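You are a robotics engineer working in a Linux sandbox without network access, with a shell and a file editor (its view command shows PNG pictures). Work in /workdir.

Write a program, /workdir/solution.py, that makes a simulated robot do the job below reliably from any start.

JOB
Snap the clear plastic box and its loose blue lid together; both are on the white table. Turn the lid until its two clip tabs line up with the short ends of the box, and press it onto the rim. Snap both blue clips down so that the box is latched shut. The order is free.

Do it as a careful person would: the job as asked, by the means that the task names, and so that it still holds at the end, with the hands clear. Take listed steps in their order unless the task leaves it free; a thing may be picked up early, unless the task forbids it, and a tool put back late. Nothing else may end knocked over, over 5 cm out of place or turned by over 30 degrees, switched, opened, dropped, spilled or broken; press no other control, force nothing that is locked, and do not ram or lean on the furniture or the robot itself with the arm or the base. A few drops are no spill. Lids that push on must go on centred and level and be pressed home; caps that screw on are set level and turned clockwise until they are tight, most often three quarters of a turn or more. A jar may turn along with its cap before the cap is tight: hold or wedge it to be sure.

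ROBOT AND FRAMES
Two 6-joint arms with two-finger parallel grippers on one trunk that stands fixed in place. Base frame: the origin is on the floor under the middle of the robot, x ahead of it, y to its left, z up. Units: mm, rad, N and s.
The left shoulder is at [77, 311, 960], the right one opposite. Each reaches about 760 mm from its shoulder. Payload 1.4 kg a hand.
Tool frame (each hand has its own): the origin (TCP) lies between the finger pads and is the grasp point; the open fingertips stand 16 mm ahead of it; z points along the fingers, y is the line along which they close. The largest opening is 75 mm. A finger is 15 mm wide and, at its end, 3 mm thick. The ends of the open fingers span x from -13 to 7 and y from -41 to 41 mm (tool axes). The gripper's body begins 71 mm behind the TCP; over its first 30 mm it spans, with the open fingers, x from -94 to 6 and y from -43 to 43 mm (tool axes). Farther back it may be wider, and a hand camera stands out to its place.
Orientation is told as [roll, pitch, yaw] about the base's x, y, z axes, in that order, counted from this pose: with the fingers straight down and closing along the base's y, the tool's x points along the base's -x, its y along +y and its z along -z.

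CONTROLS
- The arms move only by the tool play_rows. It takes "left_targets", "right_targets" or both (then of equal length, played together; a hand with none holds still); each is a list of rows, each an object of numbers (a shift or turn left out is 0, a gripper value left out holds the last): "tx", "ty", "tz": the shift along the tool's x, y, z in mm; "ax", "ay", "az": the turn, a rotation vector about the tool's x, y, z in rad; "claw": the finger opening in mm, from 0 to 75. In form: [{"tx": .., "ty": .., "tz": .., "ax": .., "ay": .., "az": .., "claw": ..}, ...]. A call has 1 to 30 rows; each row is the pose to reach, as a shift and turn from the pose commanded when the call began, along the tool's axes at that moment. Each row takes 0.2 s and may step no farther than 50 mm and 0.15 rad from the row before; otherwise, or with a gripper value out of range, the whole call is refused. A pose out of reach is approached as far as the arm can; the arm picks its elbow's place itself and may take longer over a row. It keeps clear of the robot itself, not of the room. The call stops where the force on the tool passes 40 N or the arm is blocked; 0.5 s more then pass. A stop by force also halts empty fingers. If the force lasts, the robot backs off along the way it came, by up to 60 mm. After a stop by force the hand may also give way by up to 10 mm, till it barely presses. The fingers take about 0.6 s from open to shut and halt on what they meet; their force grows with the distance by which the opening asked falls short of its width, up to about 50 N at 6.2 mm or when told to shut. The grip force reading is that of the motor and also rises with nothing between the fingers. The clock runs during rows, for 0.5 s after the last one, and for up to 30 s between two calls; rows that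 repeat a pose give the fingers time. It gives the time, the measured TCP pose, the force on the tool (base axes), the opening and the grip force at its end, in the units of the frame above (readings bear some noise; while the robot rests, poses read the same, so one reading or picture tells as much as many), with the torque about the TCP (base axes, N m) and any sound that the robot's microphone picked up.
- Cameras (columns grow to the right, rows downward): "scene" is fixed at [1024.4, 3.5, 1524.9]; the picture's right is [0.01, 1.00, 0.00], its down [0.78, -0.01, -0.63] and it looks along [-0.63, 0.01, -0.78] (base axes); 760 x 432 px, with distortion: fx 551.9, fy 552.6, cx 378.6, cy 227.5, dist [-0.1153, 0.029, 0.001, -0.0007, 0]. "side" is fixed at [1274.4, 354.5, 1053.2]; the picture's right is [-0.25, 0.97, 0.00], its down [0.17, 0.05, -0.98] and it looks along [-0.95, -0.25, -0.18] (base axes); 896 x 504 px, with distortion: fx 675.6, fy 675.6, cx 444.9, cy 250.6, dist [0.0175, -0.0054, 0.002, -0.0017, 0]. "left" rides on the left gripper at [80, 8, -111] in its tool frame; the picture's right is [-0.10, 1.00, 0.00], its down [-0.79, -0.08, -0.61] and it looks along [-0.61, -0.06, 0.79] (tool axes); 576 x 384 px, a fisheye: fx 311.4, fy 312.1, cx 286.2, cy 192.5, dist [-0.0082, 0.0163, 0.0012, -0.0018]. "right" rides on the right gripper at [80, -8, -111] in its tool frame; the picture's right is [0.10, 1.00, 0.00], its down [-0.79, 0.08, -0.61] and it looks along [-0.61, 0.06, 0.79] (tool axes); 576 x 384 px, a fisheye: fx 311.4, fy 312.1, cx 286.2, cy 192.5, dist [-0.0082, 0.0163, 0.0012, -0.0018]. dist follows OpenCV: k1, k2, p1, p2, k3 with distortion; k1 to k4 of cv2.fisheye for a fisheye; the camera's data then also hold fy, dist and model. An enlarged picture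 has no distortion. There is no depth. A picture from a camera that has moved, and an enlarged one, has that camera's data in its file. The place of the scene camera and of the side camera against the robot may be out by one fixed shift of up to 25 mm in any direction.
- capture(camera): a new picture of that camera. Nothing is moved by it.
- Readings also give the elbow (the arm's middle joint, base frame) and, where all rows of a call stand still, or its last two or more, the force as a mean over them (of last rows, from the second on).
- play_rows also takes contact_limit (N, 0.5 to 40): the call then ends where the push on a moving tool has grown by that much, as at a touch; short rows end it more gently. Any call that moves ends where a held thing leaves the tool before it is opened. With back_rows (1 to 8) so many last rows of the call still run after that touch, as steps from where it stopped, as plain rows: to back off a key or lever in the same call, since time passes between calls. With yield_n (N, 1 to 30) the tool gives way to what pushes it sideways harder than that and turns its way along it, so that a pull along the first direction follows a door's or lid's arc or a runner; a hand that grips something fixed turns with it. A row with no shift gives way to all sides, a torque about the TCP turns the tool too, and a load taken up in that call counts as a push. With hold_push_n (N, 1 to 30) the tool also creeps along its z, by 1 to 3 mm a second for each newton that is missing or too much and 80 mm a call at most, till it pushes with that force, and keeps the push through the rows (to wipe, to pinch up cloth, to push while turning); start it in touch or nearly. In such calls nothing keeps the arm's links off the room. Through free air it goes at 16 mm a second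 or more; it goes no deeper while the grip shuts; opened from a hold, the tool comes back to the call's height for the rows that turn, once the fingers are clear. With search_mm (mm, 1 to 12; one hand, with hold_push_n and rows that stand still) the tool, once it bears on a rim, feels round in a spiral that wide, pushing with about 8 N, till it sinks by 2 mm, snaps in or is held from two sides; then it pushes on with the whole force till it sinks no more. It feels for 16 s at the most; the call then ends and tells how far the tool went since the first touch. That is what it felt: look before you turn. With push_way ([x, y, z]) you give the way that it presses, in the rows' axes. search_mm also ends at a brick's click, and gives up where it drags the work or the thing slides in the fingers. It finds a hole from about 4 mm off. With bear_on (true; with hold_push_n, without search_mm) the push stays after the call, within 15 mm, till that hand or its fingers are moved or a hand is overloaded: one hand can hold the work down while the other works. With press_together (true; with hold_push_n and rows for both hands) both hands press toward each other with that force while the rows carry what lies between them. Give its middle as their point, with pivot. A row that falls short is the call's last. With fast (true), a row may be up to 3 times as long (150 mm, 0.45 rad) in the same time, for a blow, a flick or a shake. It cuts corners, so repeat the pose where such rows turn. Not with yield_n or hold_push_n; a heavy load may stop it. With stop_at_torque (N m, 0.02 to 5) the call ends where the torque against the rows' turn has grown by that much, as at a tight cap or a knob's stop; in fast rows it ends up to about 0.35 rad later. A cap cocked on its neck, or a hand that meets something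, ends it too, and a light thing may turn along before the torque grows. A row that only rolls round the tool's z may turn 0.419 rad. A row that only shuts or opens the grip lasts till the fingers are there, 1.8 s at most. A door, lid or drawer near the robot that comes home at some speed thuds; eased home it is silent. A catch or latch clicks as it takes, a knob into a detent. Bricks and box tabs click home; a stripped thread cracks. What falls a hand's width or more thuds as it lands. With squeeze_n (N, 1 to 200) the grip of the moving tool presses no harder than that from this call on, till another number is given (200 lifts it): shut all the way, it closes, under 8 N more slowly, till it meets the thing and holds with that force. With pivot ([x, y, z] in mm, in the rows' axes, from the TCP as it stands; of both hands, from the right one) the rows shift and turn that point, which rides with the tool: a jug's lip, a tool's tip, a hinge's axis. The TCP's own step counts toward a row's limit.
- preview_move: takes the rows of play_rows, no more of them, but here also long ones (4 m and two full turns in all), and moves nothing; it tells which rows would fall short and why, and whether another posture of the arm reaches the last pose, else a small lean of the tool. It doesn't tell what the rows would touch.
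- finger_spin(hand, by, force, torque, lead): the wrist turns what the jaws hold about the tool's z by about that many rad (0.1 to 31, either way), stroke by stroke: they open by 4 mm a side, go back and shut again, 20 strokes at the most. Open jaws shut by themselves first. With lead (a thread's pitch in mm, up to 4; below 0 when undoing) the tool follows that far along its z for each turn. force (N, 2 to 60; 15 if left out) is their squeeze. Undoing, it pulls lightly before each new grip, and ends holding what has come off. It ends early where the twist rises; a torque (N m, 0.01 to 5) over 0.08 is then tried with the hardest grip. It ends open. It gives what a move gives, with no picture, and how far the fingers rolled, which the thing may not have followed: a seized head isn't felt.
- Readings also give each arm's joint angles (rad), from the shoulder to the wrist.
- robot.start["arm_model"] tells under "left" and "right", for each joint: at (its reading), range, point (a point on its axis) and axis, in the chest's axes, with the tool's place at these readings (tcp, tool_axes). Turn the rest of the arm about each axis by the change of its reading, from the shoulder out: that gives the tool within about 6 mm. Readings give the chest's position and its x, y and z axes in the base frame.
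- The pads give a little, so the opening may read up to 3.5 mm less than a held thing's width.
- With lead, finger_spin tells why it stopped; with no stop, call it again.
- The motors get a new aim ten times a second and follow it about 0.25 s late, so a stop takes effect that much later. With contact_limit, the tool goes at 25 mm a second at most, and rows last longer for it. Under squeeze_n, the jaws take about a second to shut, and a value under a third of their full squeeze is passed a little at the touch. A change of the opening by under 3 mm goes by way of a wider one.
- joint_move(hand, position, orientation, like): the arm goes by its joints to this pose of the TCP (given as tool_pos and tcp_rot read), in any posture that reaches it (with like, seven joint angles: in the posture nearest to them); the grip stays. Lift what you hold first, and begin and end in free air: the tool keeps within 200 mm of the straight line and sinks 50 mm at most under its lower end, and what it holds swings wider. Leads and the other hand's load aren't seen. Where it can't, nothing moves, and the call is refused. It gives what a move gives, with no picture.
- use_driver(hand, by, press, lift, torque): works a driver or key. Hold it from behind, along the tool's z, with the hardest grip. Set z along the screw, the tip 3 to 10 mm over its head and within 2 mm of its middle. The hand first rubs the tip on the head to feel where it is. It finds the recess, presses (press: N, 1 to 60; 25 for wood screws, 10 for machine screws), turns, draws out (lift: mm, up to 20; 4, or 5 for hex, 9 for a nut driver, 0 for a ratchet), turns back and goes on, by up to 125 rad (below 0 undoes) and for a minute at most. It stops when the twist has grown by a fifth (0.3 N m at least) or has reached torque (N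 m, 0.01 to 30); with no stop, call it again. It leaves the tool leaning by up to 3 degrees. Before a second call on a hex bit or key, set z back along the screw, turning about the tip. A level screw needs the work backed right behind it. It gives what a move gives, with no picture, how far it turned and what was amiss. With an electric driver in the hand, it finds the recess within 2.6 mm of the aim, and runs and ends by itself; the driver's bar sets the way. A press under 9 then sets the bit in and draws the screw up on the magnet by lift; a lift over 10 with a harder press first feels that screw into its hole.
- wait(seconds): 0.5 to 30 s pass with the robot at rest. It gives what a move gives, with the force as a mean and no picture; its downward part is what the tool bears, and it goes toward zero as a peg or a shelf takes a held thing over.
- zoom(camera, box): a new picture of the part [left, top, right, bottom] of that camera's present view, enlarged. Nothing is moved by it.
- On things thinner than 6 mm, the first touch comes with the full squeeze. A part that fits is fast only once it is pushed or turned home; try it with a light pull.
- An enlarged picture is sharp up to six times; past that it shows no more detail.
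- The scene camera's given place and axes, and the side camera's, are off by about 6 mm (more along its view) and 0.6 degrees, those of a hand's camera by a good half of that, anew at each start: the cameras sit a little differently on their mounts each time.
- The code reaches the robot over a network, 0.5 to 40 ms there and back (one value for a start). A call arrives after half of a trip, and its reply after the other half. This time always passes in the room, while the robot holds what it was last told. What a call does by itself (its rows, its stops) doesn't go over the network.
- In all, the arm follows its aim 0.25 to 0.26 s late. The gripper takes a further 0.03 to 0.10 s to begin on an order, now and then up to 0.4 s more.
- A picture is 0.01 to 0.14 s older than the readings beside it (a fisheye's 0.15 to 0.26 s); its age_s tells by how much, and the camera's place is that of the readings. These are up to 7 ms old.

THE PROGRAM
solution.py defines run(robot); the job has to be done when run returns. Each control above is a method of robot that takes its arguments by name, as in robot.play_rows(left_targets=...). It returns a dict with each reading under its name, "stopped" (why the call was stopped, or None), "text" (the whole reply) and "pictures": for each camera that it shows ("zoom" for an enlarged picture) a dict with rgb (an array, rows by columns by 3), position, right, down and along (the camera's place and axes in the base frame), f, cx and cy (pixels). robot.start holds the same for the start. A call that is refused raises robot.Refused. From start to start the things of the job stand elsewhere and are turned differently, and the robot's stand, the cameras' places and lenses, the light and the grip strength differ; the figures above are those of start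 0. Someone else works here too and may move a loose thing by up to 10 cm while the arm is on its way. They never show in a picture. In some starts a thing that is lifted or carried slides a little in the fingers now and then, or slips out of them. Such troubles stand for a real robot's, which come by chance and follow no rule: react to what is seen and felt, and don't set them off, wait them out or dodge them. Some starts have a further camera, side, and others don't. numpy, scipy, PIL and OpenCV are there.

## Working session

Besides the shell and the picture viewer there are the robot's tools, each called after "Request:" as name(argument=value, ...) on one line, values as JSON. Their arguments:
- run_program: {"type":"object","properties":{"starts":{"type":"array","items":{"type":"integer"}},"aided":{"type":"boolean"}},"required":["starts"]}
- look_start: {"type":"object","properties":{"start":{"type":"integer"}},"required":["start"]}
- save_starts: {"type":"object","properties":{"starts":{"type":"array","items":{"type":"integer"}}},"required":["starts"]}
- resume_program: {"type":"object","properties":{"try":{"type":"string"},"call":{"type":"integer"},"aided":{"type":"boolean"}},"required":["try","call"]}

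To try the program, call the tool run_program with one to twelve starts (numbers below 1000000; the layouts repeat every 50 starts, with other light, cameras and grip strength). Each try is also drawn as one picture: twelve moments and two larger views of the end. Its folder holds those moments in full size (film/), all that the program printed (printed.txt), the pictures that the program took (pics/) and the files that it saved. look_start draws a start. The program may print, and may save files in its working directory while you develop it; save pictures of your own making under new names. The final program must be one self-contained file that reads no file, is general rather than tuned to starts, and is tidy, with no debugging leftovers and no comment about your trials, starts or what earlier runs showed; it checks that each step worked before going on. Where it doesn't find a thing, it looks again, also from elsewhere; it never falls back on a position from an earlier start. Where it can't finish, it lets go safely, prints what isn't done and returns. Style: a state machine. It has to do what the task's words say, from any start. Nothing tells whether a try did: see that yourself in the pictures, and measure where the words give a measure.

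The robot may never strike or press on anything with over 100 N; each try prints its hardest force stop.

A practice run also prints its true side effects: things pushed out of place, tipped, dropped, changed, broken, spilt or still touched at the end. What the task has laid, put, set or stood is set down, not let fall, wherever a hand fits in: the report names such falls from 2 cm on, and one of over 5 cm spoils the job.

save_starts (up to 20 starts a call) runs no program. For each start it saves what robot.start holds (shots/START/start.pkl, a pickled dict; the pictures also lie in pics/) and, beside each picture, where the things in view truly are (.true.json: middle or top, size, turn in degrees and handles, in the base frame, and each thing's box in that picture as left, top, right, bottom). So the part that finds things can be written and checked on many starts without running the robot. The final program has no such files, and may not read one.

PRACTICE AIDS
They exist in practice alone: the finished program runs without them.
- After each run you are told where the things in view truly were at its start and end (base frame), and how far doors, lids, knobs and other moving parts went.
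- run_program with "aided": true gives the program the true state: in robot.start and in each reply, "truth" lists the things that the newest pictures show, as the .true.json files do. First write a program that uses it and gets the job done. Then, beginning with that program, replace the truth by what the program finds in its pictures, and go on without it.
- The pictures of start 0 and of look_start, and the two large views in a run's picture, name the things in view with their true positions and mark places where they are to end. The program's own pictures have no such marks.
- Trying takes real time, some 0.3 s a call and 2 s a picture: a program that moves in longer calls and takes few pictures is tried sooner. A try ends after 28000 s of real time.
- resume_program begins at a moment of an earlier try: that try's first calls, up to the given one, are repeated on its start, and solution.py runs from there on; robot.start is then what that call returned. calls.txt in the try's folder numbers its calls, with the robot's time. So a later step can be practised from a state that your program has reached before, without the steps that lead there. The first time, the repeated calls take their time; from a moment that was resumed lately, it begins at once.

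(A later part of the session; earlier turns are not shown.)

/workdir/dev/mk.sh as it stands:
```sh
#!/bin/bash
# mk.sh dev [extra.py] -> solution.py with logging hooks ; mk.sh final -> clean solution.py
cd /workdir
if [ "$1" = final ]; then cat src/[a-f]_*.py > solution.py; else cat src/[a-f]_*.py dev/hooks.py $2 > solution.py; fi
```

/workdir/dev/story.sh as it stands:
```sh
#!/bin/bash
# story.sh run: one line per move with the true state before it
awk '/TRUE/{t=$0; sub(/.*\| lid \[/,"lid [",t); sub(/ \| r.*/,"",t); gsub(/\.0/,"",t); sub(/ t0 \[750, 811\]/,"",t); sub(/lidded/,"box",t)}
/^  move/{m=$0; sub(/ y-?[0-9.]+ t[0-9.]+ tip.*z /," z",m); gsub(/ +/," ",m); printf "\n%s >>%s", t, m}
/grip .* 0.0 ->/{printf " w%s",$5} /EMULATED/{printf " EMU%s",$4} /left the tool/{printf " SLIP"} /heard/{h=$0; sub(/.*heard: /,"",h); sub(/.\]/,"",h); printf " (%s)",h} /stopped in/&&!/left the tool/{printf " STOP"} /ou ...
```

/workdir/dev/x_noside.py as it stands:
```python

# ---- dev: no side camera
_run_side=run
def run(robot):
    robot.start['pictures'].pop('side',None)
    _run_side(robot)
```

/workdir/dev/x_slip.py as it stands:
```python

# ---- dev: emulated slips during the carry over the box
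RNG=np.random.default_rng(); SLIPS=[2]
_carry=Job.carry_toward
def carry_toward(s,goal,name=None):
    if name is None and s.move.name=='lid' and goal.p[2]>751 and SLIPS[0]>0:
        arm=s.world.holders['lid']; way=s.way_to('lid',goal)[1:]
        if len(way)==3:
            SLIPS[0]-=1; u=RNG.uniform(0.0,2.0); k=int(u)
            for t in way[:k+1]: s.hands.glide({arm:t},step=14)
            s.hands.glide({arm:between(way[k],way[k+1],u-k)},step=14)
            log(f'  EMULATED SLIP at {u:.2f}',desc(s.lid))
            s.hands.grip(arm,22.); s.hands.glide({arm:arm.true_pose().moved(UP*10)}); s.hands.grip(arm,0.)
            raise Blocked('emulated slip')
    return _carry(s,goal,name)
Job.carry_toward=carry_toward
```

Request:
run_program(starts=[80,130,100,101,102,103,104,105,106,107,108,109], aided=true)

```text
start 80: the program ran to its end; ended at 255 s after 157 calls; force stops 0; side effects: none; picture: runs/044_start80/film.png
truly, at the start (base frame, mm): lidded box middle [350.0, 153.0, 780.0], turned 50.0 degrees; right lid clip middle [470.0, -144.0, 775.0], turned to 98.6 degrees (shut 0.0, open 100.0); left lid clip middle [470.0, 43.0, 775.0], turned to 98.6 degrees (shut 0.0, open 100.0); lid middle [470.0, -50.0, 758.0], turned -90.0 degrees
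truly, at the end (base frame, mm): lidded box middle [464.0, 144.0, 780.0], turned 90.0 degrees; right lid clip middle [464.0, 59.0, 804.0], turned to -0.0 degrees (shut 0.0, open 100.0); left lid clip middle [465.0, 229.0, 804.0], turned to -0.0 degrees (shut 0.0, open 100.0); lid middle [464.0, 144.0, 809.0], turned -90.0 degrees
truly, parts that move: right lid clip turns from 0 (shut) to 100 (open) degrees: 98.6 at the start, -0 to 98.6 on the way, -0 at the end; left lid clip turns from 0 (shut) to 100 (open) degrees: 98.6 at the start, -0 to 98.6 on the way, -0 at the end
Done: the lid is on the box and both clips are shut.
surv5 shif1 pick1 set_1 pres1 snap1

start 130: the program ran to its end; ended at 247 s after 154 calls; force stops 0; side effects: none; picture: runs/044_start130/film.png
truly, at the start (base frame, mm): lidded box middle [350.0, 153.0, 780.0], turned 50.0 degrees; right lid clip middle [470.0, -144.0, 775.0], turned to 98.6 degrees (shut 0.0, open 100.0); left lid clip middle [470.0, 43.0, 775.0], turned to 98.6 degrees (shut 0.0, open 100.0); lid middle [470.0, -50.0, 758.0], turned -90.0 degrees
truly, at the end (base frame, mm): lidded box middle [453.0, 145.0, 780.0], turned 89.0 degrees; right lid clip middle [453.0, 60.0, 804.0], turned to -0.0 degrees (shut 0.0, open 100.0); left lid clip middle [454.0, 230.0, 804.0], turned to -0.0 degrees (shut 0.0, open 100.0); lid middle [453.0, 145.0, 809.0], turned -91.0 degrees
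truly, parts that move: right lid clip turns from 0 (shut) to 100 (open) degrees: 98.6 at the start, -0 to 98.6 on the way, -0 at the end; left lid clip turns from 0 (shut) to 100 (open) degrees: 98.6 at the start, -0 to 98.6 on the way, -0 at the end
Done: the lid is on the box and both clips are shut.
surv5 shif1 pick1 set_1 pres1 snap1

start 100: the program ran to its end; ended at 306 s after 192 calls; force stops 0; side effects: none; picture: runs/044_start100/film.png
truly, at the start (base frame, mm): lidded box middle [637.0, 162.0, 780.0], turned 178.0 degrees; right lid clip middle [570.0, -144.0, 775.0], turned to 98.6 degrees (shut 0.0, open 100.0); left lid clip middle [570.0, 43.0, 775.0], turned to 98.6 degrees (shut 0.0, open 100.0); lid middle [570.0, -50.0, 758.0], turned -90.0 degrees
truly, at the end (base frame, mm): lidded box middle [461.0, 142.0, 780.0], turned 90.0 degrees; right lid clip middle [461.0, 57.0, 804.0], turned to -0.0 degrees (shut 0.0, open 100.0); left lid clip middle [460.0, 227.0, 804.0], turned to -0.0 degrees (shut 0.0, open 100.0); lid middle [460.0, 142.0, 809.0], turned -90.0 degrees
truly, parts that move: right lid clip turns from 0 (shut) to 100 (open) degrees: 98.6 at the start, -0 to 98.6 on the way, -0 at the end; left lid clip turns from 0 (shut) to 100 (open) degrees: 98.6 at the start, -0 to 98.6 on the way, -0 at the end
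pick_lid was cut short: the lid slipped out of the fingers
recover was cut short: stopped in row 1 (right hand): the held thing left the tool; the commanded pose is now the measured one
Done: the lid is on the box and both clips are shut.
surv6 shif1 pick2 reco2 set_1 pres1 snap1

start 101: the program ran to its end; ended at 260 s after 156 calls; force stops 0; side effects: none; picture: runs/044_start101/film.png
truly, at the start (base frame, mm): lidded box middle [483.0, 98.0, 780.0], turned 118.0 degrees; right lid clip middle [520.0, -194.0, 775.0], turned to 98.6 degrees (shut 0.0, open 100.0); left lid clip middle [520.0, -7.0, 775.0], turned to 98.6 degrees (shut 0.0, open 100.0); lid middle [520.0, -100.0, 758.0], turned -90.0 degrees
truly, at the end (base frame, mm): lidded box middle [458.0, 153.0, 780.0], turned 91.0 degrees; right lid clip middle [460.0, 68.0, 804.0], turned to -0.0 degrees (shut 0.0, open 100.0); left lid clip middle [457.0, 238.0, 804.0], turned to -0.0 degrees (shut 0.0, open 100.0); lid middle [458.0, 153.0, 809.0], turned -89.0 degrees
truly, parts that move: right lid clip turns from 0 (shut) to 100 (open) degrees: 98.6 at the start, -0 to 98.6 on the way, -0 at the end; left lid clip turns from 0 (shut) to 100 (open) degrees: 98.6 at the start, -0 to 98.6 on the way, -0 at the end
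Done: the lid is on the box and both clips are shut.
surv5 shif1 pick1 set_1 pres1 snap1

start 102: the program ran to its end; ended at 207 s after 122 calls; force stops 0; side effects: none; picture: runs/044_start102/film.png
truly, at the start (base frame, mm): lidded box middle [457.0, 96.0, 780.0], turned -92.0 degrees; right lid clip middle [570.0, -144.0, 775.0], turned to 98.6 degrees (shut 0.0, open 100.0); left lid clip middle [570.0, 43.0, 775.0], turned to 98.6 degrees (shut 0.0, open 100.0); lid middle [570.0, -50.0, 758.0], turned -90.0 degrees
truly, at the end (base frame, mm): lidded box middle [467.0, 98.0, 780.0], turned -91.0 degrees; right lid clip middle [466.0, 13.0, 804.0], turned to -0.0 degrees (shut 0.0, open 100.0); left lid clip middle [469.0, 183.0, 804.0], turned to -0.0 degrees (shut 0.0, open 100.0); lid middle [467.0, 98.0, 809.0], turned -91.0 degrees
truly, parts that move: right lid clip turns from 0 (shut) to 100 (open) degrees: 98.6 at the start, -0 to 98.6 on the way, -0 at the end; left lid clip turns from 0 (shut) to 100 (open) degrees: 98.6 at the start, -0 to 98.6 on the way, -0 at the end
Done: the lid is on the box and both clips are shut.
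surv4 pick1 set_1 pres1 snap1

start 103: the program ran to its end; ended at 247 s after 155 calls; force stops 0; side effects: none; picture: runs/044_start103/film.png
truly, at the start (base frame, mm): lidded box middle [419.0, 194.0, 780.0], turned 92.0 degrees; right lid clip middle [520.0, -144.0, 775.0], turned to 98.6 degrees (shut 0.0, open 100.0); left lid clip middle [520.0, 43.0, 775.0], turned to 98.6 degrees (shut 0.0, open 100.0); lid middle [520.0, -50.0, 758.0], turned -90.0 degrees
truly, at the end (base frame, mm): lidded box middle [454.0, 146.0, 780.0], turned 91.0 degrees; right lid clip middle [455.0, 60.0, 804.0], turned to -0.0 degrees (shut 0.0, open 100.0); left lid clip middle [453.0, 231.0, 804.0], turned to -0.0 degrees (shut 0.0, open 100.0); lid middle [454.0, 146.0, 809.0], turned -89.0 degrees
truly, parts that move: right lid clip turns from 0 (shut) to 100 (open) degrees: 98.6 at the start, -0 to 98.6 on the way, -0 at the end; left lid clip turns from 0 (shut) to 100 (open) degrees: 98.6 at the start, -0 to 98.6 on the way, -0 at the end
Done: the lid is on the box and both clips are shut.
surv5 shif1 pick1 set_1 pres1 snap1

start 104: the program ran to its end; ended at 246 s after 150 calls; force stops 0; side effects: none; picture: runs/044_start104/film.png
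truly, at the start (base frame, mm): lidded box middle [591.0, 259.0, 780.0], turned 98.0 degrees; right lid clip middle [520.0, -144.0, 775.0], turned to 98.6 degrees (shut 0.0, open 100.0); left lid clip middle [520.0, 43.0, 775.0], turned to 98.6 degrees (shut 0.0, open 100.0); lid middle [520.0, -50.0, 758.0], turned -90.0 degrees
truly, at the end (base frame, mm): lidded box middle [461.0, 152.0, 780.0], turned 90.0 degrees; right lid clip middle [461.0, 67.0, 804.0], turned to -0.0 degrees (shut 0.0, open 100.0); left lid clip middle [461.0, 237.0, 804.0], turned to -0.0 degrees (shut 0.0, open 100.0); lid middle [461.0, 152.0, 809.0], turned -90.0 degrees
truly, parts that move: right lid clip turns from 0 (shut) to 100 (open) degrees: 98.6 at the start, -0 to 98.6 on the way, -0 at the end; left lid clip turns from 0 (shut) to 100 (open) degrees: 98.6 at the start, -0 to 98.6 on the way, -0 at the end
Done: the lid is on the box and both clips are shut.
surv5 shif1 pick1 set_1 pres1 snap1

start 105: the program ran to its end; ended at 260 s after 159 calls; force stops 0; side effects: none; picture: runs/044_start105/film.png
truly, at the start (base frame, mm): lidded box middle [447.0, 258.0, 780.0], turned -131.0 degrees; right lid clip middle [470.0, -144.0, 775.0], turned to 98.6 degrees (shut 0.0, open 100.0); left lid clip middle [470.0, 43.0, 775.0], turned to 98.6 degrees (shut 0.0, open 100.0); lid middle [470.0, -50.0, 758.0], turned -90.0 degrees
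truly, at the end (base frame, mm): lidded box middle [458.0, 152.0, 780.0], turned -90.0 degrees; right lid clip middle [459.0, 67.0, 804.0], turned to -0.0 degrees (shut 0.0, open 100.0); left lid clip middle [457.0, 237.0, 804.0], turned to -0.0 degrees (shut 0.0, open 100.0); lid middle [458.0, 152.0, 809.0], turned -90.0 degrees
truly, parts that move: right lid clip turns from 0 (shut) to 100 (open) degrees: 98.6 at the start, -0 to 98.6 on the way, -0 at the end; left lid clip turns from 0 (shut) to 100 (open) degrees: 98.6 at the start, -0 to 98.6 on the way, -0 at the end
Done: the lid is on the box and both clips are shut.
surv5 shif1 pick1 set_1 pres1 snap1

start 106: the program ran to its end; ended at 250 s after 151 calls; force stops 0; side effects: none; picture: runs/044_start106/film.png
truly, at the start (base frame, mm): lidded box middle [420.0, 174.0, 780.0], turned 49.0 degrees; right lid clip middle [520.0, -194.0, 775.0], turned to 98.6 degrees (shut 0.0, open 100.0); left lid clip middle [520.0, -7.0, 775.0], turned to 98.6 degrees (shut 0.0, open 100.0); lid middle [520.0, -100.0, 758.0], turned -90.0 degrees
truly, at the end (base frame, mm): lidded box middle [465.0, 144.0, 780.0], turned 89.0 degrees; right lid clip middle [463.0, 59.0, 804.0], turned to -0.0 degrees (shut 0.0, open 100.0); left lid clip middle [466.0, 229.0, 804.0], turned to -0.0 degrees (shut 0.0, open 100.0); lid middle [465.0, 144.0, 809.0], turned -91.0 degrees
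truly, parts that move: right lid clip turns from 0 (shut) to 100 (open) degrees: 98.6 at the start, -0 to 98.6 on the way, -0 at the end; left lid clip turns from 0 (shut) to 100 (open) degrees: 98.6 at the start, -0 to 98.6 on the way, -0 at the end
Done: the lid is on the box and both clips are shut.
surv5 shif1 pick1 set_1 pres1 snap1

start 107: the program ran to its end; ended at 314 s after 199 calls; force stops 0; side effects: none; picture: runs/044_start107/film.png
truly, at the start (base frame, mm): lidded box middle [454.0, 277.0, 780.0], turned -68.0 degrees; right lid clip middle [520.0, -94.0, 775.0], turned to 98.6 degrees (shut 0.0, open 100.0); left lid clip middle [520.0, 93.0, 775.0], turned to 98.6 degrees (shut 0.0, open 100.0); lid middle [520.0, 0.0, 758.0], turned -90.0 degrees
truly, at the end (base frame, mm): lidded box middle [456.0, 148.0, 780.0], turned -89.0 degrees; right lid clip middle [457.0, 63.0, 804.0], turned to -0.0 degrees (shut 0.0, open 100.0); left lid clip middle [455.0, 233.0, 804.0], turned to -0.0 degrees (shut 0.0, open 100.0); lid middle [456.0, 148.0, 809.0], turned -89.0 degrees
truly, parts that move: right lid clip turns from 0 (shut) to 100 (open) degrees: 98.6 at the start, -0 to 98.6 on the way, -0 at the end; left lid clip turns from 0 (shut) to 100 (open) degrees: 98.6 at the start, 0 to 98.6 on the way, -0 at the end
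Done: the lid is on the box and both clips are shut.
surv7 shif3 pick1 set_1 pres1 snap1

start 108: the program ran to its end; ended at 253 s after 156 calls; force stops 0; side effects: none; picture: runs/044_start108/film.png
truly, at the start (base frame, mm): lidded box middle [514.0, 243.0, 780.0], turned 38.0 degrees; right lid clip middle [520.0, -194.0, 775.0], turned to 98.6 degrees (shut 0.0, open 100.0); left lid clip middle [520.0, -7.0, 775.0], turned to 98.6 degrees (shut 0.0, open 100.0); lid middle [520.0, -100.0, 758.0], turned -90.0 degrees
truly, at the end (base frame, mm): lidded box middle [451.0, 149.0, 780.0], turned 91.0 degrees; right lid clip middle [452.0, 64.0, 804.0], turned to -0.0 degrees (shut 0.0, open 100.0); left lid clip middle [450.0, 234.0, 804.0], turned to -0.0 degrees (shut 0.0, open 100.0); lid middle [451.0, 149.0, 809.0], turned -90.0 degrees
truly, parts that move: right lid clip turns from 0 (shut) to 100 (open) degrees: 98.6 at the start, 0 to 98.6 on the way, -0 at the end; left lid clip turns from 0 (shut) to 100 (open) degrees: 98.6 at the start, -0 to 98.6 on the way, -0 at the end
Done: the lid is on the box and both clips are shut.
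surv5 shif1 pick1 set_1 pres1 snap1

start 109: the program ran to its end; ended at 266 s after 157 calls; force stops 0; side effects: none; picture: runs/044_start109/film.png
truly, at the start (base frame, mm): lidded box middle [592.0, 255.0, 780.0], turned 27.0 degrees; right lid clip middle [570.0, -94.0, 775.0], turned to 98.6 degrees (shut 0.0, open 100.0); left lid clip middle [570.0, 94.0, 775.0], turned to 98.6 degrees (shut 0.0, open 100.0); lid middle [570.0, 0.0, 758.0], turned -90.0 degrees
truly, at the end (base frame, mm): lidded box middle [465.0, 150.0, 780.0], turned 91.0 degrees; right lid clip middle [466.0, 65.0, 804.0], turned to -0.0 degrees (shut 0.0, open 100.0); left lid clip middle [464.0, 235.0, 804.0], turned to -0.0 degrees (shut 0.0, open 100.0); lid middle [465.0, 150.0, 809.0], turned -89.0 degrees
truly, parts that move: right lid clip turns from 0 (shut) to 100 (open) degrees: 98.6 at the start, -0 to 98.6 on the way, -0 at the end; left lid clip turns from 0 (shut) to 100 (open) degrees: 98.6 at the start, -0 to 98.6 on the way, -0 at the end
Done: the lid is on the box and both clips are shut.
surv5 shif1 pick1 set_1 pres1 snap1
```

```bash
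cd /workdir; for s in 100 107 102; do echo -n "== $s"; dev/story.sh 044_start$s; done; grep -h "TEXT" runs/044_start*/log.txt | grep -v heard | cut -c1-200; ls runs | tail -3; grep -c "dev hooks" solution.py
```

```text
== 100
lid [570, -50] y-90 t0 [750, 767] | box [637, 162] y178 >> move box left -> [450. 145. 750.] z[ 1.2 -0. -9.9]  w8.1
lid [570, -50] y-90 t0 [750, 767] | box [452, 141] y90 >> move lid right -> [446.8 145. 800.5] z[-0. 5.6 -8.3]  w10.9 SLIP
lid [544, -51] y-83 t0 [750, 767] | box [452, 141] y90 >> move lid right -> [446.9 144.7 800.5] z[-0.7 5.5 -8.3]  w10.8 set_ (snap) pres snap (click) (click)
== 107
lid [520, 0] y-90 t0 [750, 767] | box [454, 277] y-68 >> move lid right -> [500. -70. 750.] z[-0. 3.1 -9.5]  w10.9
lid [499, -69] y-90 t0 [750, 767] | box [454, 277] y-68 >> move box left -> [450. 145. 750.] z[ 1.1 0.4 -9.9] 
lid [499, -69] y-90 t0 [750, 767] | box [455, 177] y-70 >> move box left -> [450. 145. 750.] z[ 1.1 0.4 -9.9]  w6.5
lid [499, -69] y-90 t0 [750, 767] | box [448, 147] y-90 >> move lid right -> [446.6 147.8 800.5] z[-0. 5.6 -8.3]  w10.9 set_ (snap) pres snap (click) (click)
== 102
lid [570, -50] y-90 t0 [750, 767] | box [457, 96] y-92 >> move lid right -> [452.1 96.4 800.5] z[-0. 4.4 -9. ]  w10.6 set_ (snap) pres snap (click, click)
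   TEXT [112.4, 66] ['stopped in row 1 (right hand): the held thing left the tool; the commanded pose is now the measured one']
044_start109
044_start130
044_start80
1
```

Request:
run_program(starts=[110,111,112,113,114,115,116,117,118,119,120,121], aided=true)

```text
start 110: the program ran to its end; ended at 263 s after 156 calls; force stops 0; side effects: none; picture: runs/045_start110/film.png
truly, at the start (base frame, mm): lidded box middle [591.0, 156.0, 780.0], turned -26.0 degrees; right lid clip middle [520.0, -144.0, 775.0], turned to 98.6 degrees (shut 0.0, open 100.0); left lid clip middle [520.0, 43.0, 775.0], turned to 98.6 degrees (shut 0.0, open 100.0); lid middle [520.0, -50.0, 758.0], turned -90.0 degrees
truly, at the end (base frame, mm): lidded box middle [459.0, 146.0, 780.0], turned -90.0 degrees; right lid clip middle [460.0, 61.0, 804.0], turned to -0.0 degrees (shut 0.0, open 100.0); left lid clip middle [459.0, 232.0, 804.0], turned to -0.0 degrees (shut 0.0, open 100.0); lid middle [459.0, 146.0, 809.0], turned -90.0 degrees
truly, parts that move: right lid clip turns from 0 (shut) to 100 (open) degrees: 98.6 at the start, -0 to 98.6 on the way, -0 at the end; left lid clip turns from 0 (shut) to 100 (open) degrees: 98.6 at the start, -0 to 98.6 on the way, -0 at the end
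Done: the lid is on the box and both clips are shut.
surv5 shif1 pick1 set_1 pres1 snap1

start 111: the program ran to its end; ended at 303 s after 187 calls; force stops 0; side effects: none; picture: runs/045_start111/film.png
truly, at the start (base frame, mm): lidded box middle [431.0, 227.0, 780.0], turned 19.0 degrees; right lid clip middle [470.0, -144.0, 775.0], turned to 98.6 degrees (shut 0.0, open 100.0); left lid clip middle [470.0, 44.0, 775.0], turned to 98.6 degrees (shut 0.0, open 100.0); lid middle [470.0, -50.0, 758.0], turned -90.0 degrees
truly, at the end (base frame, mm): lidded box middle [451.0, 148.0, 780.0], turned 91.0 degrees; right lid clip middle [453.0, 63.0, 804.0], turned to -0.0 degrees (shut 0.0, open 100.0); left lid clip middle [449.0, 233.0, 804.0], turned to -0.0 degrees (shut 0.0, open 100.0); lid middle [451.0, 148.0, 809.0], turned -89.0 degrees
truly, parts that move: right lid clip turns from 0 (shut) to 100 (open) degrees: 98.6 at the start, -0 to 98.6 on the way, -0 at the end; left lid clip turns from 0 (shut) to 100 (open) degrees: 98.6 at the start, -0 to 98.6 on the way, -0 at the end
snap_clips was cut short: stopped in row 5 (right hand): the arm was blocked (hand on something outside); the commanded pose is now the measured one
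Done: the lid is on the box and both clips are shut.
surv6 shif2 pick1 set_1 pres1 snap1 reco1

start 112: the program ran to its end; ended at 258 s after 156 calls; force stops 0; side effects: none; picture: runs/045_start112/film.png
truly, at the start (base frame, mm): lidded box middle [568.0, 170.0, 780.0], turned 156.0 degrees; right lid clip middle [570.0, -144.0, 775.0], turned to 98.6 degrees (shut 0.0, open 100.0); left lid clip middle [570.0, 43.0, 775.0], turned to 98.6 degrees (shut 0.0, open 100.0); lid middle [570.0, -50.0, 758.0], turned -90.0 degrees
truly, at the end (base frame, mm): lidded box middle [464.0, 148.0, 780.0], turned 91.0 degrees; right lid clip middle [466.0, 63.0, 804.0], turned to -0.0 degrees (shut 0.0, open 100.0); left lid clip middle [463.0, 233.0, 804.0], turned to -0.0 degrees (shut 0.0, open 100.0); lid middle [465.0, 148.0, 809.0], turned -89.0 degrees
truly, parts that move: right lid clip turns from 0 (shut) to 100 (open) degrees: 98.6 at the start, -0 to 98.6 on the way, -0 at the end; left lid clip turns from 0 (shut) to 100 (open) degrees: 98.6 at the start, -0 to 98.6 on the way, -0 at the end
Done: the lid is on the box and both clips are shut.
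surv5 shif1 pick1 set_1 pres1 snap1

start 113: the program ran to its end; ended at 242 s after 154 calls; force stops 0; side effects: none; picture: runs/045_start113/film.png
truly, at the start (base frame, mm): lidded box middle [405.0, 221.0, 780.0], turned 147.0 degrees; right lid clip middle [520.0, -144.0, 775.0], turned to 98.6 degrees (shut 0.0, open 100.0); left lid clip middle [520.0, 43.0, 775.0], turned to 98.6 degrees (shut 0.0, open 100.0); lid middle [520.0, -50.0, 758.0], turned -90.0 degrees
truly, at the end (base frame, mm): lidded box middle [459.0, 153.0, 780.0], turned 91.0 degrees; right lid clip middle [460.0, 68.0, 804.0], turned to -0.0 degrees (shut 0.0, open 100.0); left lid clip middle [457.0, 238.0, 804.0], turned to -0.0 degrees (shut 0.0, open 100.0); lid middle [459.0, 153.0, 809.0], turned -89.0 degrees
truly, parts that move: right lid clip turns from 0 (shut) to 100 (open) degrees: 98.6 at the start, -0 to 98.6 on the way, -0 at the end; left lid clip turns from 0 (shut) to 100 (open) degrees: 98.6 at the start, 0 to 98.6 on the way, -0 at the end
Done: the lid is on the box and both clips are shut.
surv5 shif1 pick1 set_1 pres1 snap1

start 114: the program ran to its end; ended at 321 s after 204 calls; force stops 0; side effects: none; picture: runs/045_start114/film.png
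truly, at the start (base frame, mm): lidded box middle [535.0, 308.0, 780.0], turned 76.0 degrees; right lid clip middle [470.0, -94.0, 775.0], turned to 98.6 degrees (shut 0.0, open 100.0); left lid clip middle [470.0, 93.0, 775.0], turned to 98.6 degrees (shut 0.0, open 100.0); lid middle [470.0, 0.0, 758.0], turned -90.0 degrees
truly, at the end (base frame, mm): lidded box middle [455.0, 156.0, 780.0], turned 91.0 degrees; right lid clip middle [457.0, 71.0, 804.0], turned to -0.0 degrees (shut 0.0, open 100.0); left lid clip middle [454.0, 241.0, 804.0], turned to -0.0 degrees (shut 0.0, open 100.0); lid middle [455.0, 156.0, 809.0], turned -89.0 degrees
truly, parts that move: right lid clip turns from 0 (shut) to 100 (open) degrees: 98.6 at the start, -0 to 98.6 on the way, -0 at the end; left lid clip turns from 0 (shut) to 100 (open) degrees: 98.6 at the start, -0 to 98.6 on the way, -0 at the end
Done: the lid is on the box and both clips are shut.
surv7 shif3 pick1 set_1 pres1 snap1

start 115: the program ran to its end; ended at 256 s after 158 calls; force stops 0; side effects: none; picture: runs/045_start115/film.png
truly, at the start (base frame, mm): lidded box middle [431.0, 205.0, 780.0], turned 62.0 degrees; right lid clip middle [570.0, -144.0, 775.0], turned to 98.6 degrees (shut 0.0, open 100.0); left lid clip middle [570.0, 43.0, 775.0], turned to 98.6 degrees (shut 0.0, open 100.0); lid middle [570.0, -50.0, 758.0], turned -90.0 degrees
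truly, at the end (base frame, mm): lidded box middle [452.0, 144.0, 780.0], turned 90.0 degrees; right lid clip middle [453.0, 58.0, 804.0], turned to -0.0 degrees (shut 0.0, open 100.0); left lid clip middle [452.0, 229.0, 804.0], turned to -0.0 degrees (shut 0.0, open 100.0); lid middle [452.0, 143.0, 809.0], turned -90.0 degrees
truly, parts that move: right lid clip turns from 0 (shut) to 100 (open) degrees: 98.6 at the start, -0 to 98.6 on the way, -0 at the end; left lid clip turns from 0 (shut) to 100 (open) degrees: 98.6 at the start, -0 to 98.6 on the way, -0 at the end
Done: the lid is on the box and both clips are shut.
surv5 shif1 pick1 set_1 pres1 snap1

start 116: the program ran to its end; ended at 252 s after 153 calls; force stops 0; side effects: none; picture: runs/045_start116/film.png
truly, at the start (base frame, mm): lidded box middle [560.0, 88.0, 780.0], turned 44.0 degrees; right lid clip middle [520.0, -194.0, 775.0], turned to 98.6 degrees (shut 0.0, open 100.0); left lid clip middle [520.0, -7.0, 775.0], turned to 98.6 degrees (shut 0.0, open 100.0); lid middle [520.0, -100.0, 758.0], turned -90.0 degrees
truly, at the end (base frame, mm): lidded box middle [459.0, 147.0, 780.0], turned 92.0 degrees; right lid clip middle [461.0, 62.0, 804.0], turned to -0.0 degrees (shut 0.0, open 100.0); left lid clip middle [456.0, 232.0, 804.0], turned to -0.0 degrees (shut 0.0, open 100.0); lid middle [458.0, 147.0, 809.0], turned -88.0 degrees
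truly, parts that move: right lid clip turns from 0 (shut) to 100 (open) degrees: 98.6 at the start, -0 to 98.6 on the way, -0 at the end; left lid clip turns from 0 (shut) to 100 (open) degrees: 98.6 at the start, -0 to 98.6 on the way, -0 at the end
Done: the lid is on the box and both clips are shut.
surv5 shif1 pick1 set_1 pres1 snap1

start 117: the program ran to its end; ended at 297 s after 183 calls; force stops 0; side effects: none; picture: runs/045_start117/film.png
truly, at the start (base frame, mm): lidded box middle [509.0, 237.0, 780.0], turned 137.0 degrees; right lid clip middle [520.0, -94.0, 775.0], turned to 98.6 degrees (shut 0.0, open 100.0); left lid clip middle [520.0, 93.0, 775.0], turned to 98.6 degrees (shut 0.0, open 100.0); lid middle [520.0, 0.0, 758.0], turned -90.0 degrees
truly, at the end (base frame, mm): lidded box middle [453.0, 145.0, 780.0], turned 91.0 degrees; right lid clip middle [454.0, 60.0, 804.0], turned to -0.0 degrees (shut 0.0, open 100.0); left lid clip middle [452.0, 230.0, 804.0], turned to -0.0 degrees (shut 0.0, open 100.0); lid middle [453.0, 145.0, 809.0], turned -89.0 degrees
truly, parts that move: right lid clip turns from 0 (shut) to 100 (open) degrees: 98.6 at the start, -0 to 98.6 on the way, -0 at the end; left lid clip turns from 0 (shut) to 100 (open) degrees: 98.6 at the start, -0 to 98.6 on the way, -0 at the end
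Done: the lid is on the box and both clips are shut.
surv6 shif2 pick1 set_1 pres1 snap1

start 118: the program ran to its end; ended at 266 s after 157 calls; force stops 0; side effects: none; picture: runs/045_start118/film.png
truly, at the start (base frame, mm): lidded box middle [609.0, 75.0, 780.0], turned -70.0 degrees; right lid clip middle [470.0, -194.0, 775.0], turned to 98.6 degrees (shut 0.0, open 100.0); left lid clip middle [470.0, -7.0, 775.0], turned to 98.6 degrees (shut 0.0, open 100.0); lid middle [470.0, -100.0, 758.0], turned -90.0 degrees; beige cable usb-a plug middle [654.0, 488.0, 754.0], turned 132.0 degrees
truly, at the end (base frame, mm): lidded box middle [456.0, 144.0, 780.0], turned -89.0 degrees; right lid clip middle [457.0, 59.0, 804.0], turned to -0.0 degrees (shut 0.0, open 100.0); left lid clip middle [455.0, 229.0, 804.0], turned to -0.0 degrees (shut 0.0, open 100.0); lid middle [456.0, 144.0, 809.0], turned -89.0 degrees
truly, parts that move: right lid clip turns from 0 (shut) to 100 (open) degrees: 98.6 at the start, -0 to 98.6 on the way, -0 at the end; left lid clip turns from 0 (shut) to 100 (open) degrees: 98.6 at the start, -0 to 98.6 on the way, -0 at the end
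Done: the lid is on the box and both clips are shut.
surv5 shif1 pick1 set_1 pres1 snap1

start 119: the program ran to its end; ended at 263 s after 156 calls; force stops 0; side effects: none; picture: runs/045_start119/film.png
truly, at the start (base frame, mm): lidded box middle [622.0, 132.0, 780.0], turned 71.0 degrees; right lid clip middle [520.0, -194.0, 775.0], turned to 98.6 degrees (shut 0.0, open 100.0); left lid clip middle [520.0, -7.0, 775.0], turned to 98.6 degrees (shut 0.0, open 100.0); lid middle [520.0, -100.0, 758.0], turned -90.0 degrees
truly, at the end (base frame, mm): lidded box middle [457.0, 150.0, 780.0], turned 89.0 degrees; right lid clip middle [456.0, 64.0, 804.0], turned to -0.0 degrees (shut 0.0, open 100.0); left lid clip middle [458.0, 235.0, 804.0], turned to -0.0 degrees (shut 0.0, open 100.0); lid middle [457.0, 150.0, 809.0], turned -91.0 degrees
truly, parts that move: right lid clip turns from 0 (shut) to 100 (open) degrees: 98.6 at the start, -0 to 98.6 on the way, -0 at the end; left lid clip turns from 0 (shut) to 100 (open) degrees: 98.6 at the start, -0 to 98.6 on the way, -0 at the end
Done: the lid is on the box and both clips are shut.
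surv5 shif1 pick1 set_1 pres1 snap1

start 120: the program ran to its end; ended at 257 s after 157 calls; force stops 0; side effects: none; picture: runs/045_start120/film.png
truly, at the start (base frame, mm): lidded box middle [500.0, 146.0, 780.0], turned -27.0 degrees; right lid clip middle [520.0, -194.0, 775.0], turned to 98.6 degrees (shut 0.0, open 100.0); left lid clip middle [520.0, -7.0, 775.0], turned to 98.6 degrees (shut 0.0, open 100.0); lid middle [520.0, -100.0, 758.0], turned -90.0 degrees
truly, at the end (base frame, mm): lidded box middle [454.0, 147.0, 780.0], turned -89.0 degrees; right lid clip middle [455.0, 61.0, 804.0], turned to -0.0 degrees (shut 0.0, open 100.0); left lid clip middle [453.0, 232.0, 804.0], turned to -0.0 degrees (shut 0.0, open 100.0); lid middle [454.0, 146.0, 809.0], turned -89.0 degrees
truly, parts that move: right lid clip turns from 0 (shut) to 100 (open) degrees: 98.6 at the start, -0 to 98.6 on the way, -0 at the end; left lid clip turns from 0 (shut) to 100 (open) degrees: 98.6 at the start, -0 to 98.6 on the way, -0 at the end
Done: the lid is on the box and both clips are shut.
surv5 shif1 pick1 set_1 pres1 snap1

start 121: the program ran to its end; ended at 262 s after 154 calls; force stops 0; side effects: none; picture: runs/045_start121/film.png
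truly, at the start (base frame, mm): lidded box middle [623.0, 208.0, 780.0], turned -80.0 degrees; right lid clip middle [520.0, -144.0, 775.0], turned to 98.6 degrees (shut 0.0, open 100.0); left lid clip middle [520.0, 43.0, 775.0], turned to 98.6 degrees (shut 0.0, open 100.0); lid middle [520.0, -50.0, 758.0], turned -90.0 degrees
truly, at the end (base frame, mm): lidded box middle [452.0, 156.0, 780.0], turned -88.0 degrees; right lid clip middle [455.0, 71.0, 804.0], turned to -0.0 degrees (shut 0.0, open 100.0); left lid clip middle [450.0, 242.0, 804.0], turned to -0.0 degrees (shut 0.0, open 100.0); lid middle [452.0, 156.0, 809.0], turned -88.0 degrees
truly, parts that move: right lid clip turns from 0 (shut) to 100 (open) degrees: 98.6 at the start, -0 to 98.6 on the way, -0 at the end; left lid clip turns from 0 (shut) to 100 (open) degrees: 98.6 at the start, -0 to 98.6 on the way, -0 at the end
Done: the lid is on the box and both clips are shut.
surv5 shif1 pick1 set_1 pres1 snap1
```

```bash
cd /workdir; sed -n '/SNAP_CLIPS/,$p' runs/045_start111/log.txt | cut -c1-230; ls runs/045_start111; tail -n 28 runs/045_start111/calls.txt | cut -c1-330
```

```text
SNAP_CLIPS [247.5, 154]
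  look [267.4, 164] ['box', 'lid'] 1.4s l:sc 0.63/1.00 ok l:si 0.52/0.97 ok l:ri 0.59/1.00 ok l:le 0.60/1.00 ok
     est lid [457.  147.5 800.1] y-90.3 t0.0 | box [457.  147.5 750. ] y-90.3 t0.0
     TRUE l 97.7 | lid [450.0, 147.0] y-90.0 t0 [800.0, 817.0] | lidded [451.0, 147.0] y90.0 t0 [750.0, 811.0] | r 97.8
   TEXT [276.6, 171] ['heard: click']
   TEXT [278.9, 172] ['heard: click', 'stopped in row 5 (right hand): the arm was blocked (hand on something outside); the commanded pose is now the measured one']
RECOVER [278.9, 172]
SURVEY [302.2, 182]
  look [303.2, 187] ['box', 'lid'] 1.2s l:sc 0.62/1.00 ok l:si 0.55/0.88 ok l:ri 0.51/0.98 ok l:le 0.58/1.00 ok
     est lid [457.1 147.9 800.1] y-89.8 t0.0 | box [457.1 147.9 750. ] y-89.8 t0.0
     TRUE l -0.0 | lid [451.0, 148.0] y-89.0 t0 [800.0, 817.0] | lidded [451.0, 148.0] y91.0 t0 [750.0, 811.0] | r -0.0
  clips True
FINISH [303.2, 187]
errors left [ 0.1 -0.3 -0.2  1.9  0.4 -2.5] [ 4.5  2.1 -1.3  0.7 -0.9  2.2] [ 0.2 -0.5  0.1]
errors right [-0.4  0.   0.8  9.4 -2.2 -1.9] [ 3.5 -4.9  0.3  4.1 -0.7 -0.7] [ 0.1  0.2 -0.1]
calls.txt
film
film.png
log.txt
pics
printed.txt
rec.pkl
solution.py
160 267.4 s wait
161 267.4 s zoom
162 267.5 s zoom
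163 267.5 s zoom
164 267.6 s zoom
165 269.7 s play_rows
166 270.7 s play_rows
167 271.6 s play_rows
168 272.5 s play_rows
169 273.5 s play_rows
170 275.5 s play_rows
171 276.6 s play_rows
172 278.9 s play_rows
173 279.9 s wait
174 281.0 s play_rows
175 282.6 s play_rows
176 288.7 s play_rows
177 289.9 s play_rows
178 291.4 s play_rows
179 298.0 s play_rows
180 300.7 s play_rows
181 301.4 s joint_move
182 302.2 s joint_move
183 303.2 s wait
184 303.2 s zoom
185 303.3 s zoom
186 303.3 s zoom
187 303.4 s zoom
```

View /workdir/runs/045_start111/film.png

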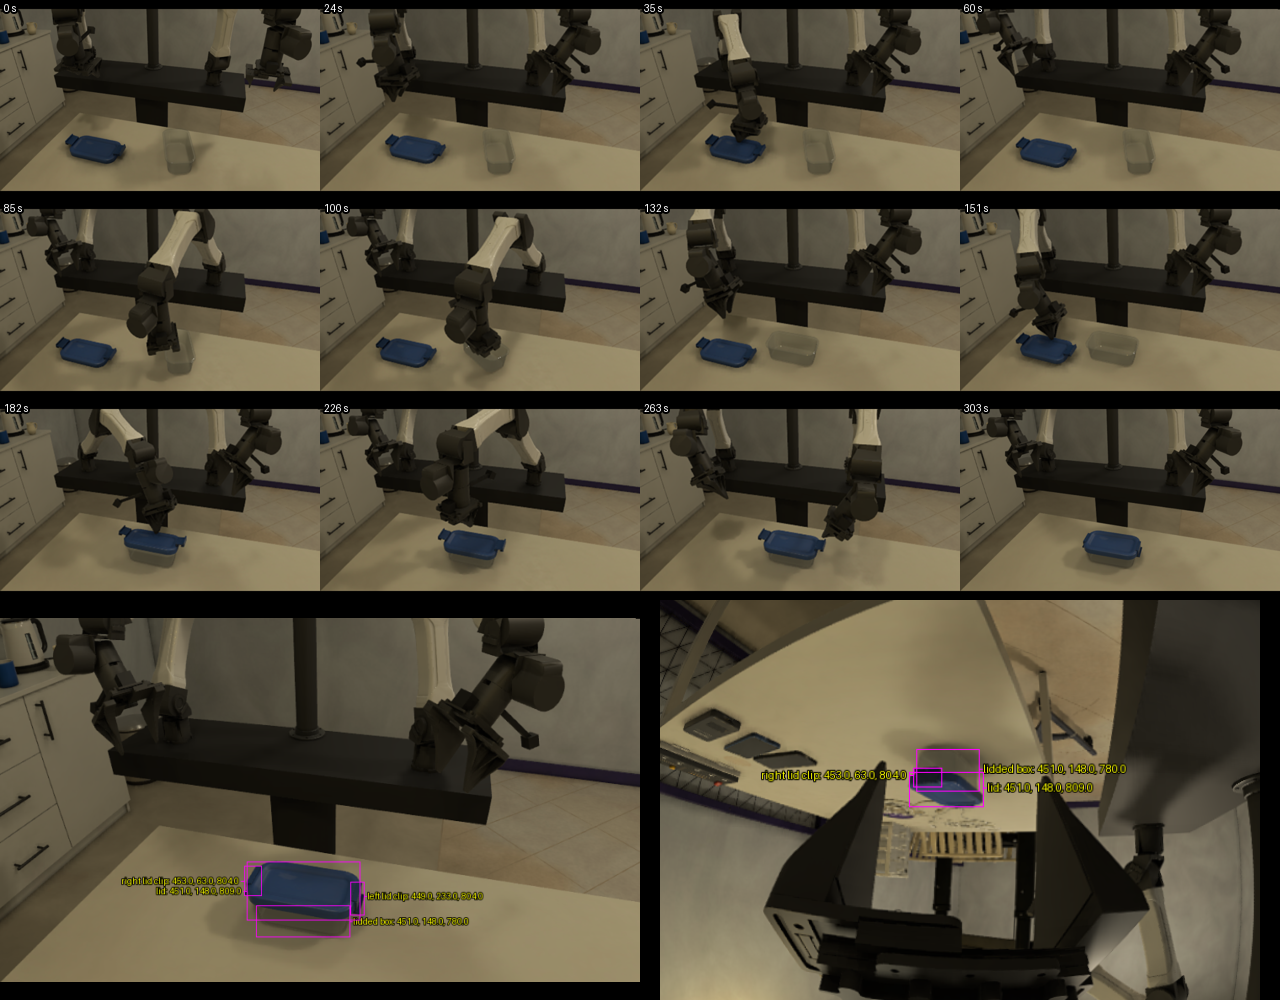

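```bash
cd /workdir; dev/mk.sh dev "dev/x_slip.py dev/x_noside.py"
```

```text
(no output)
```

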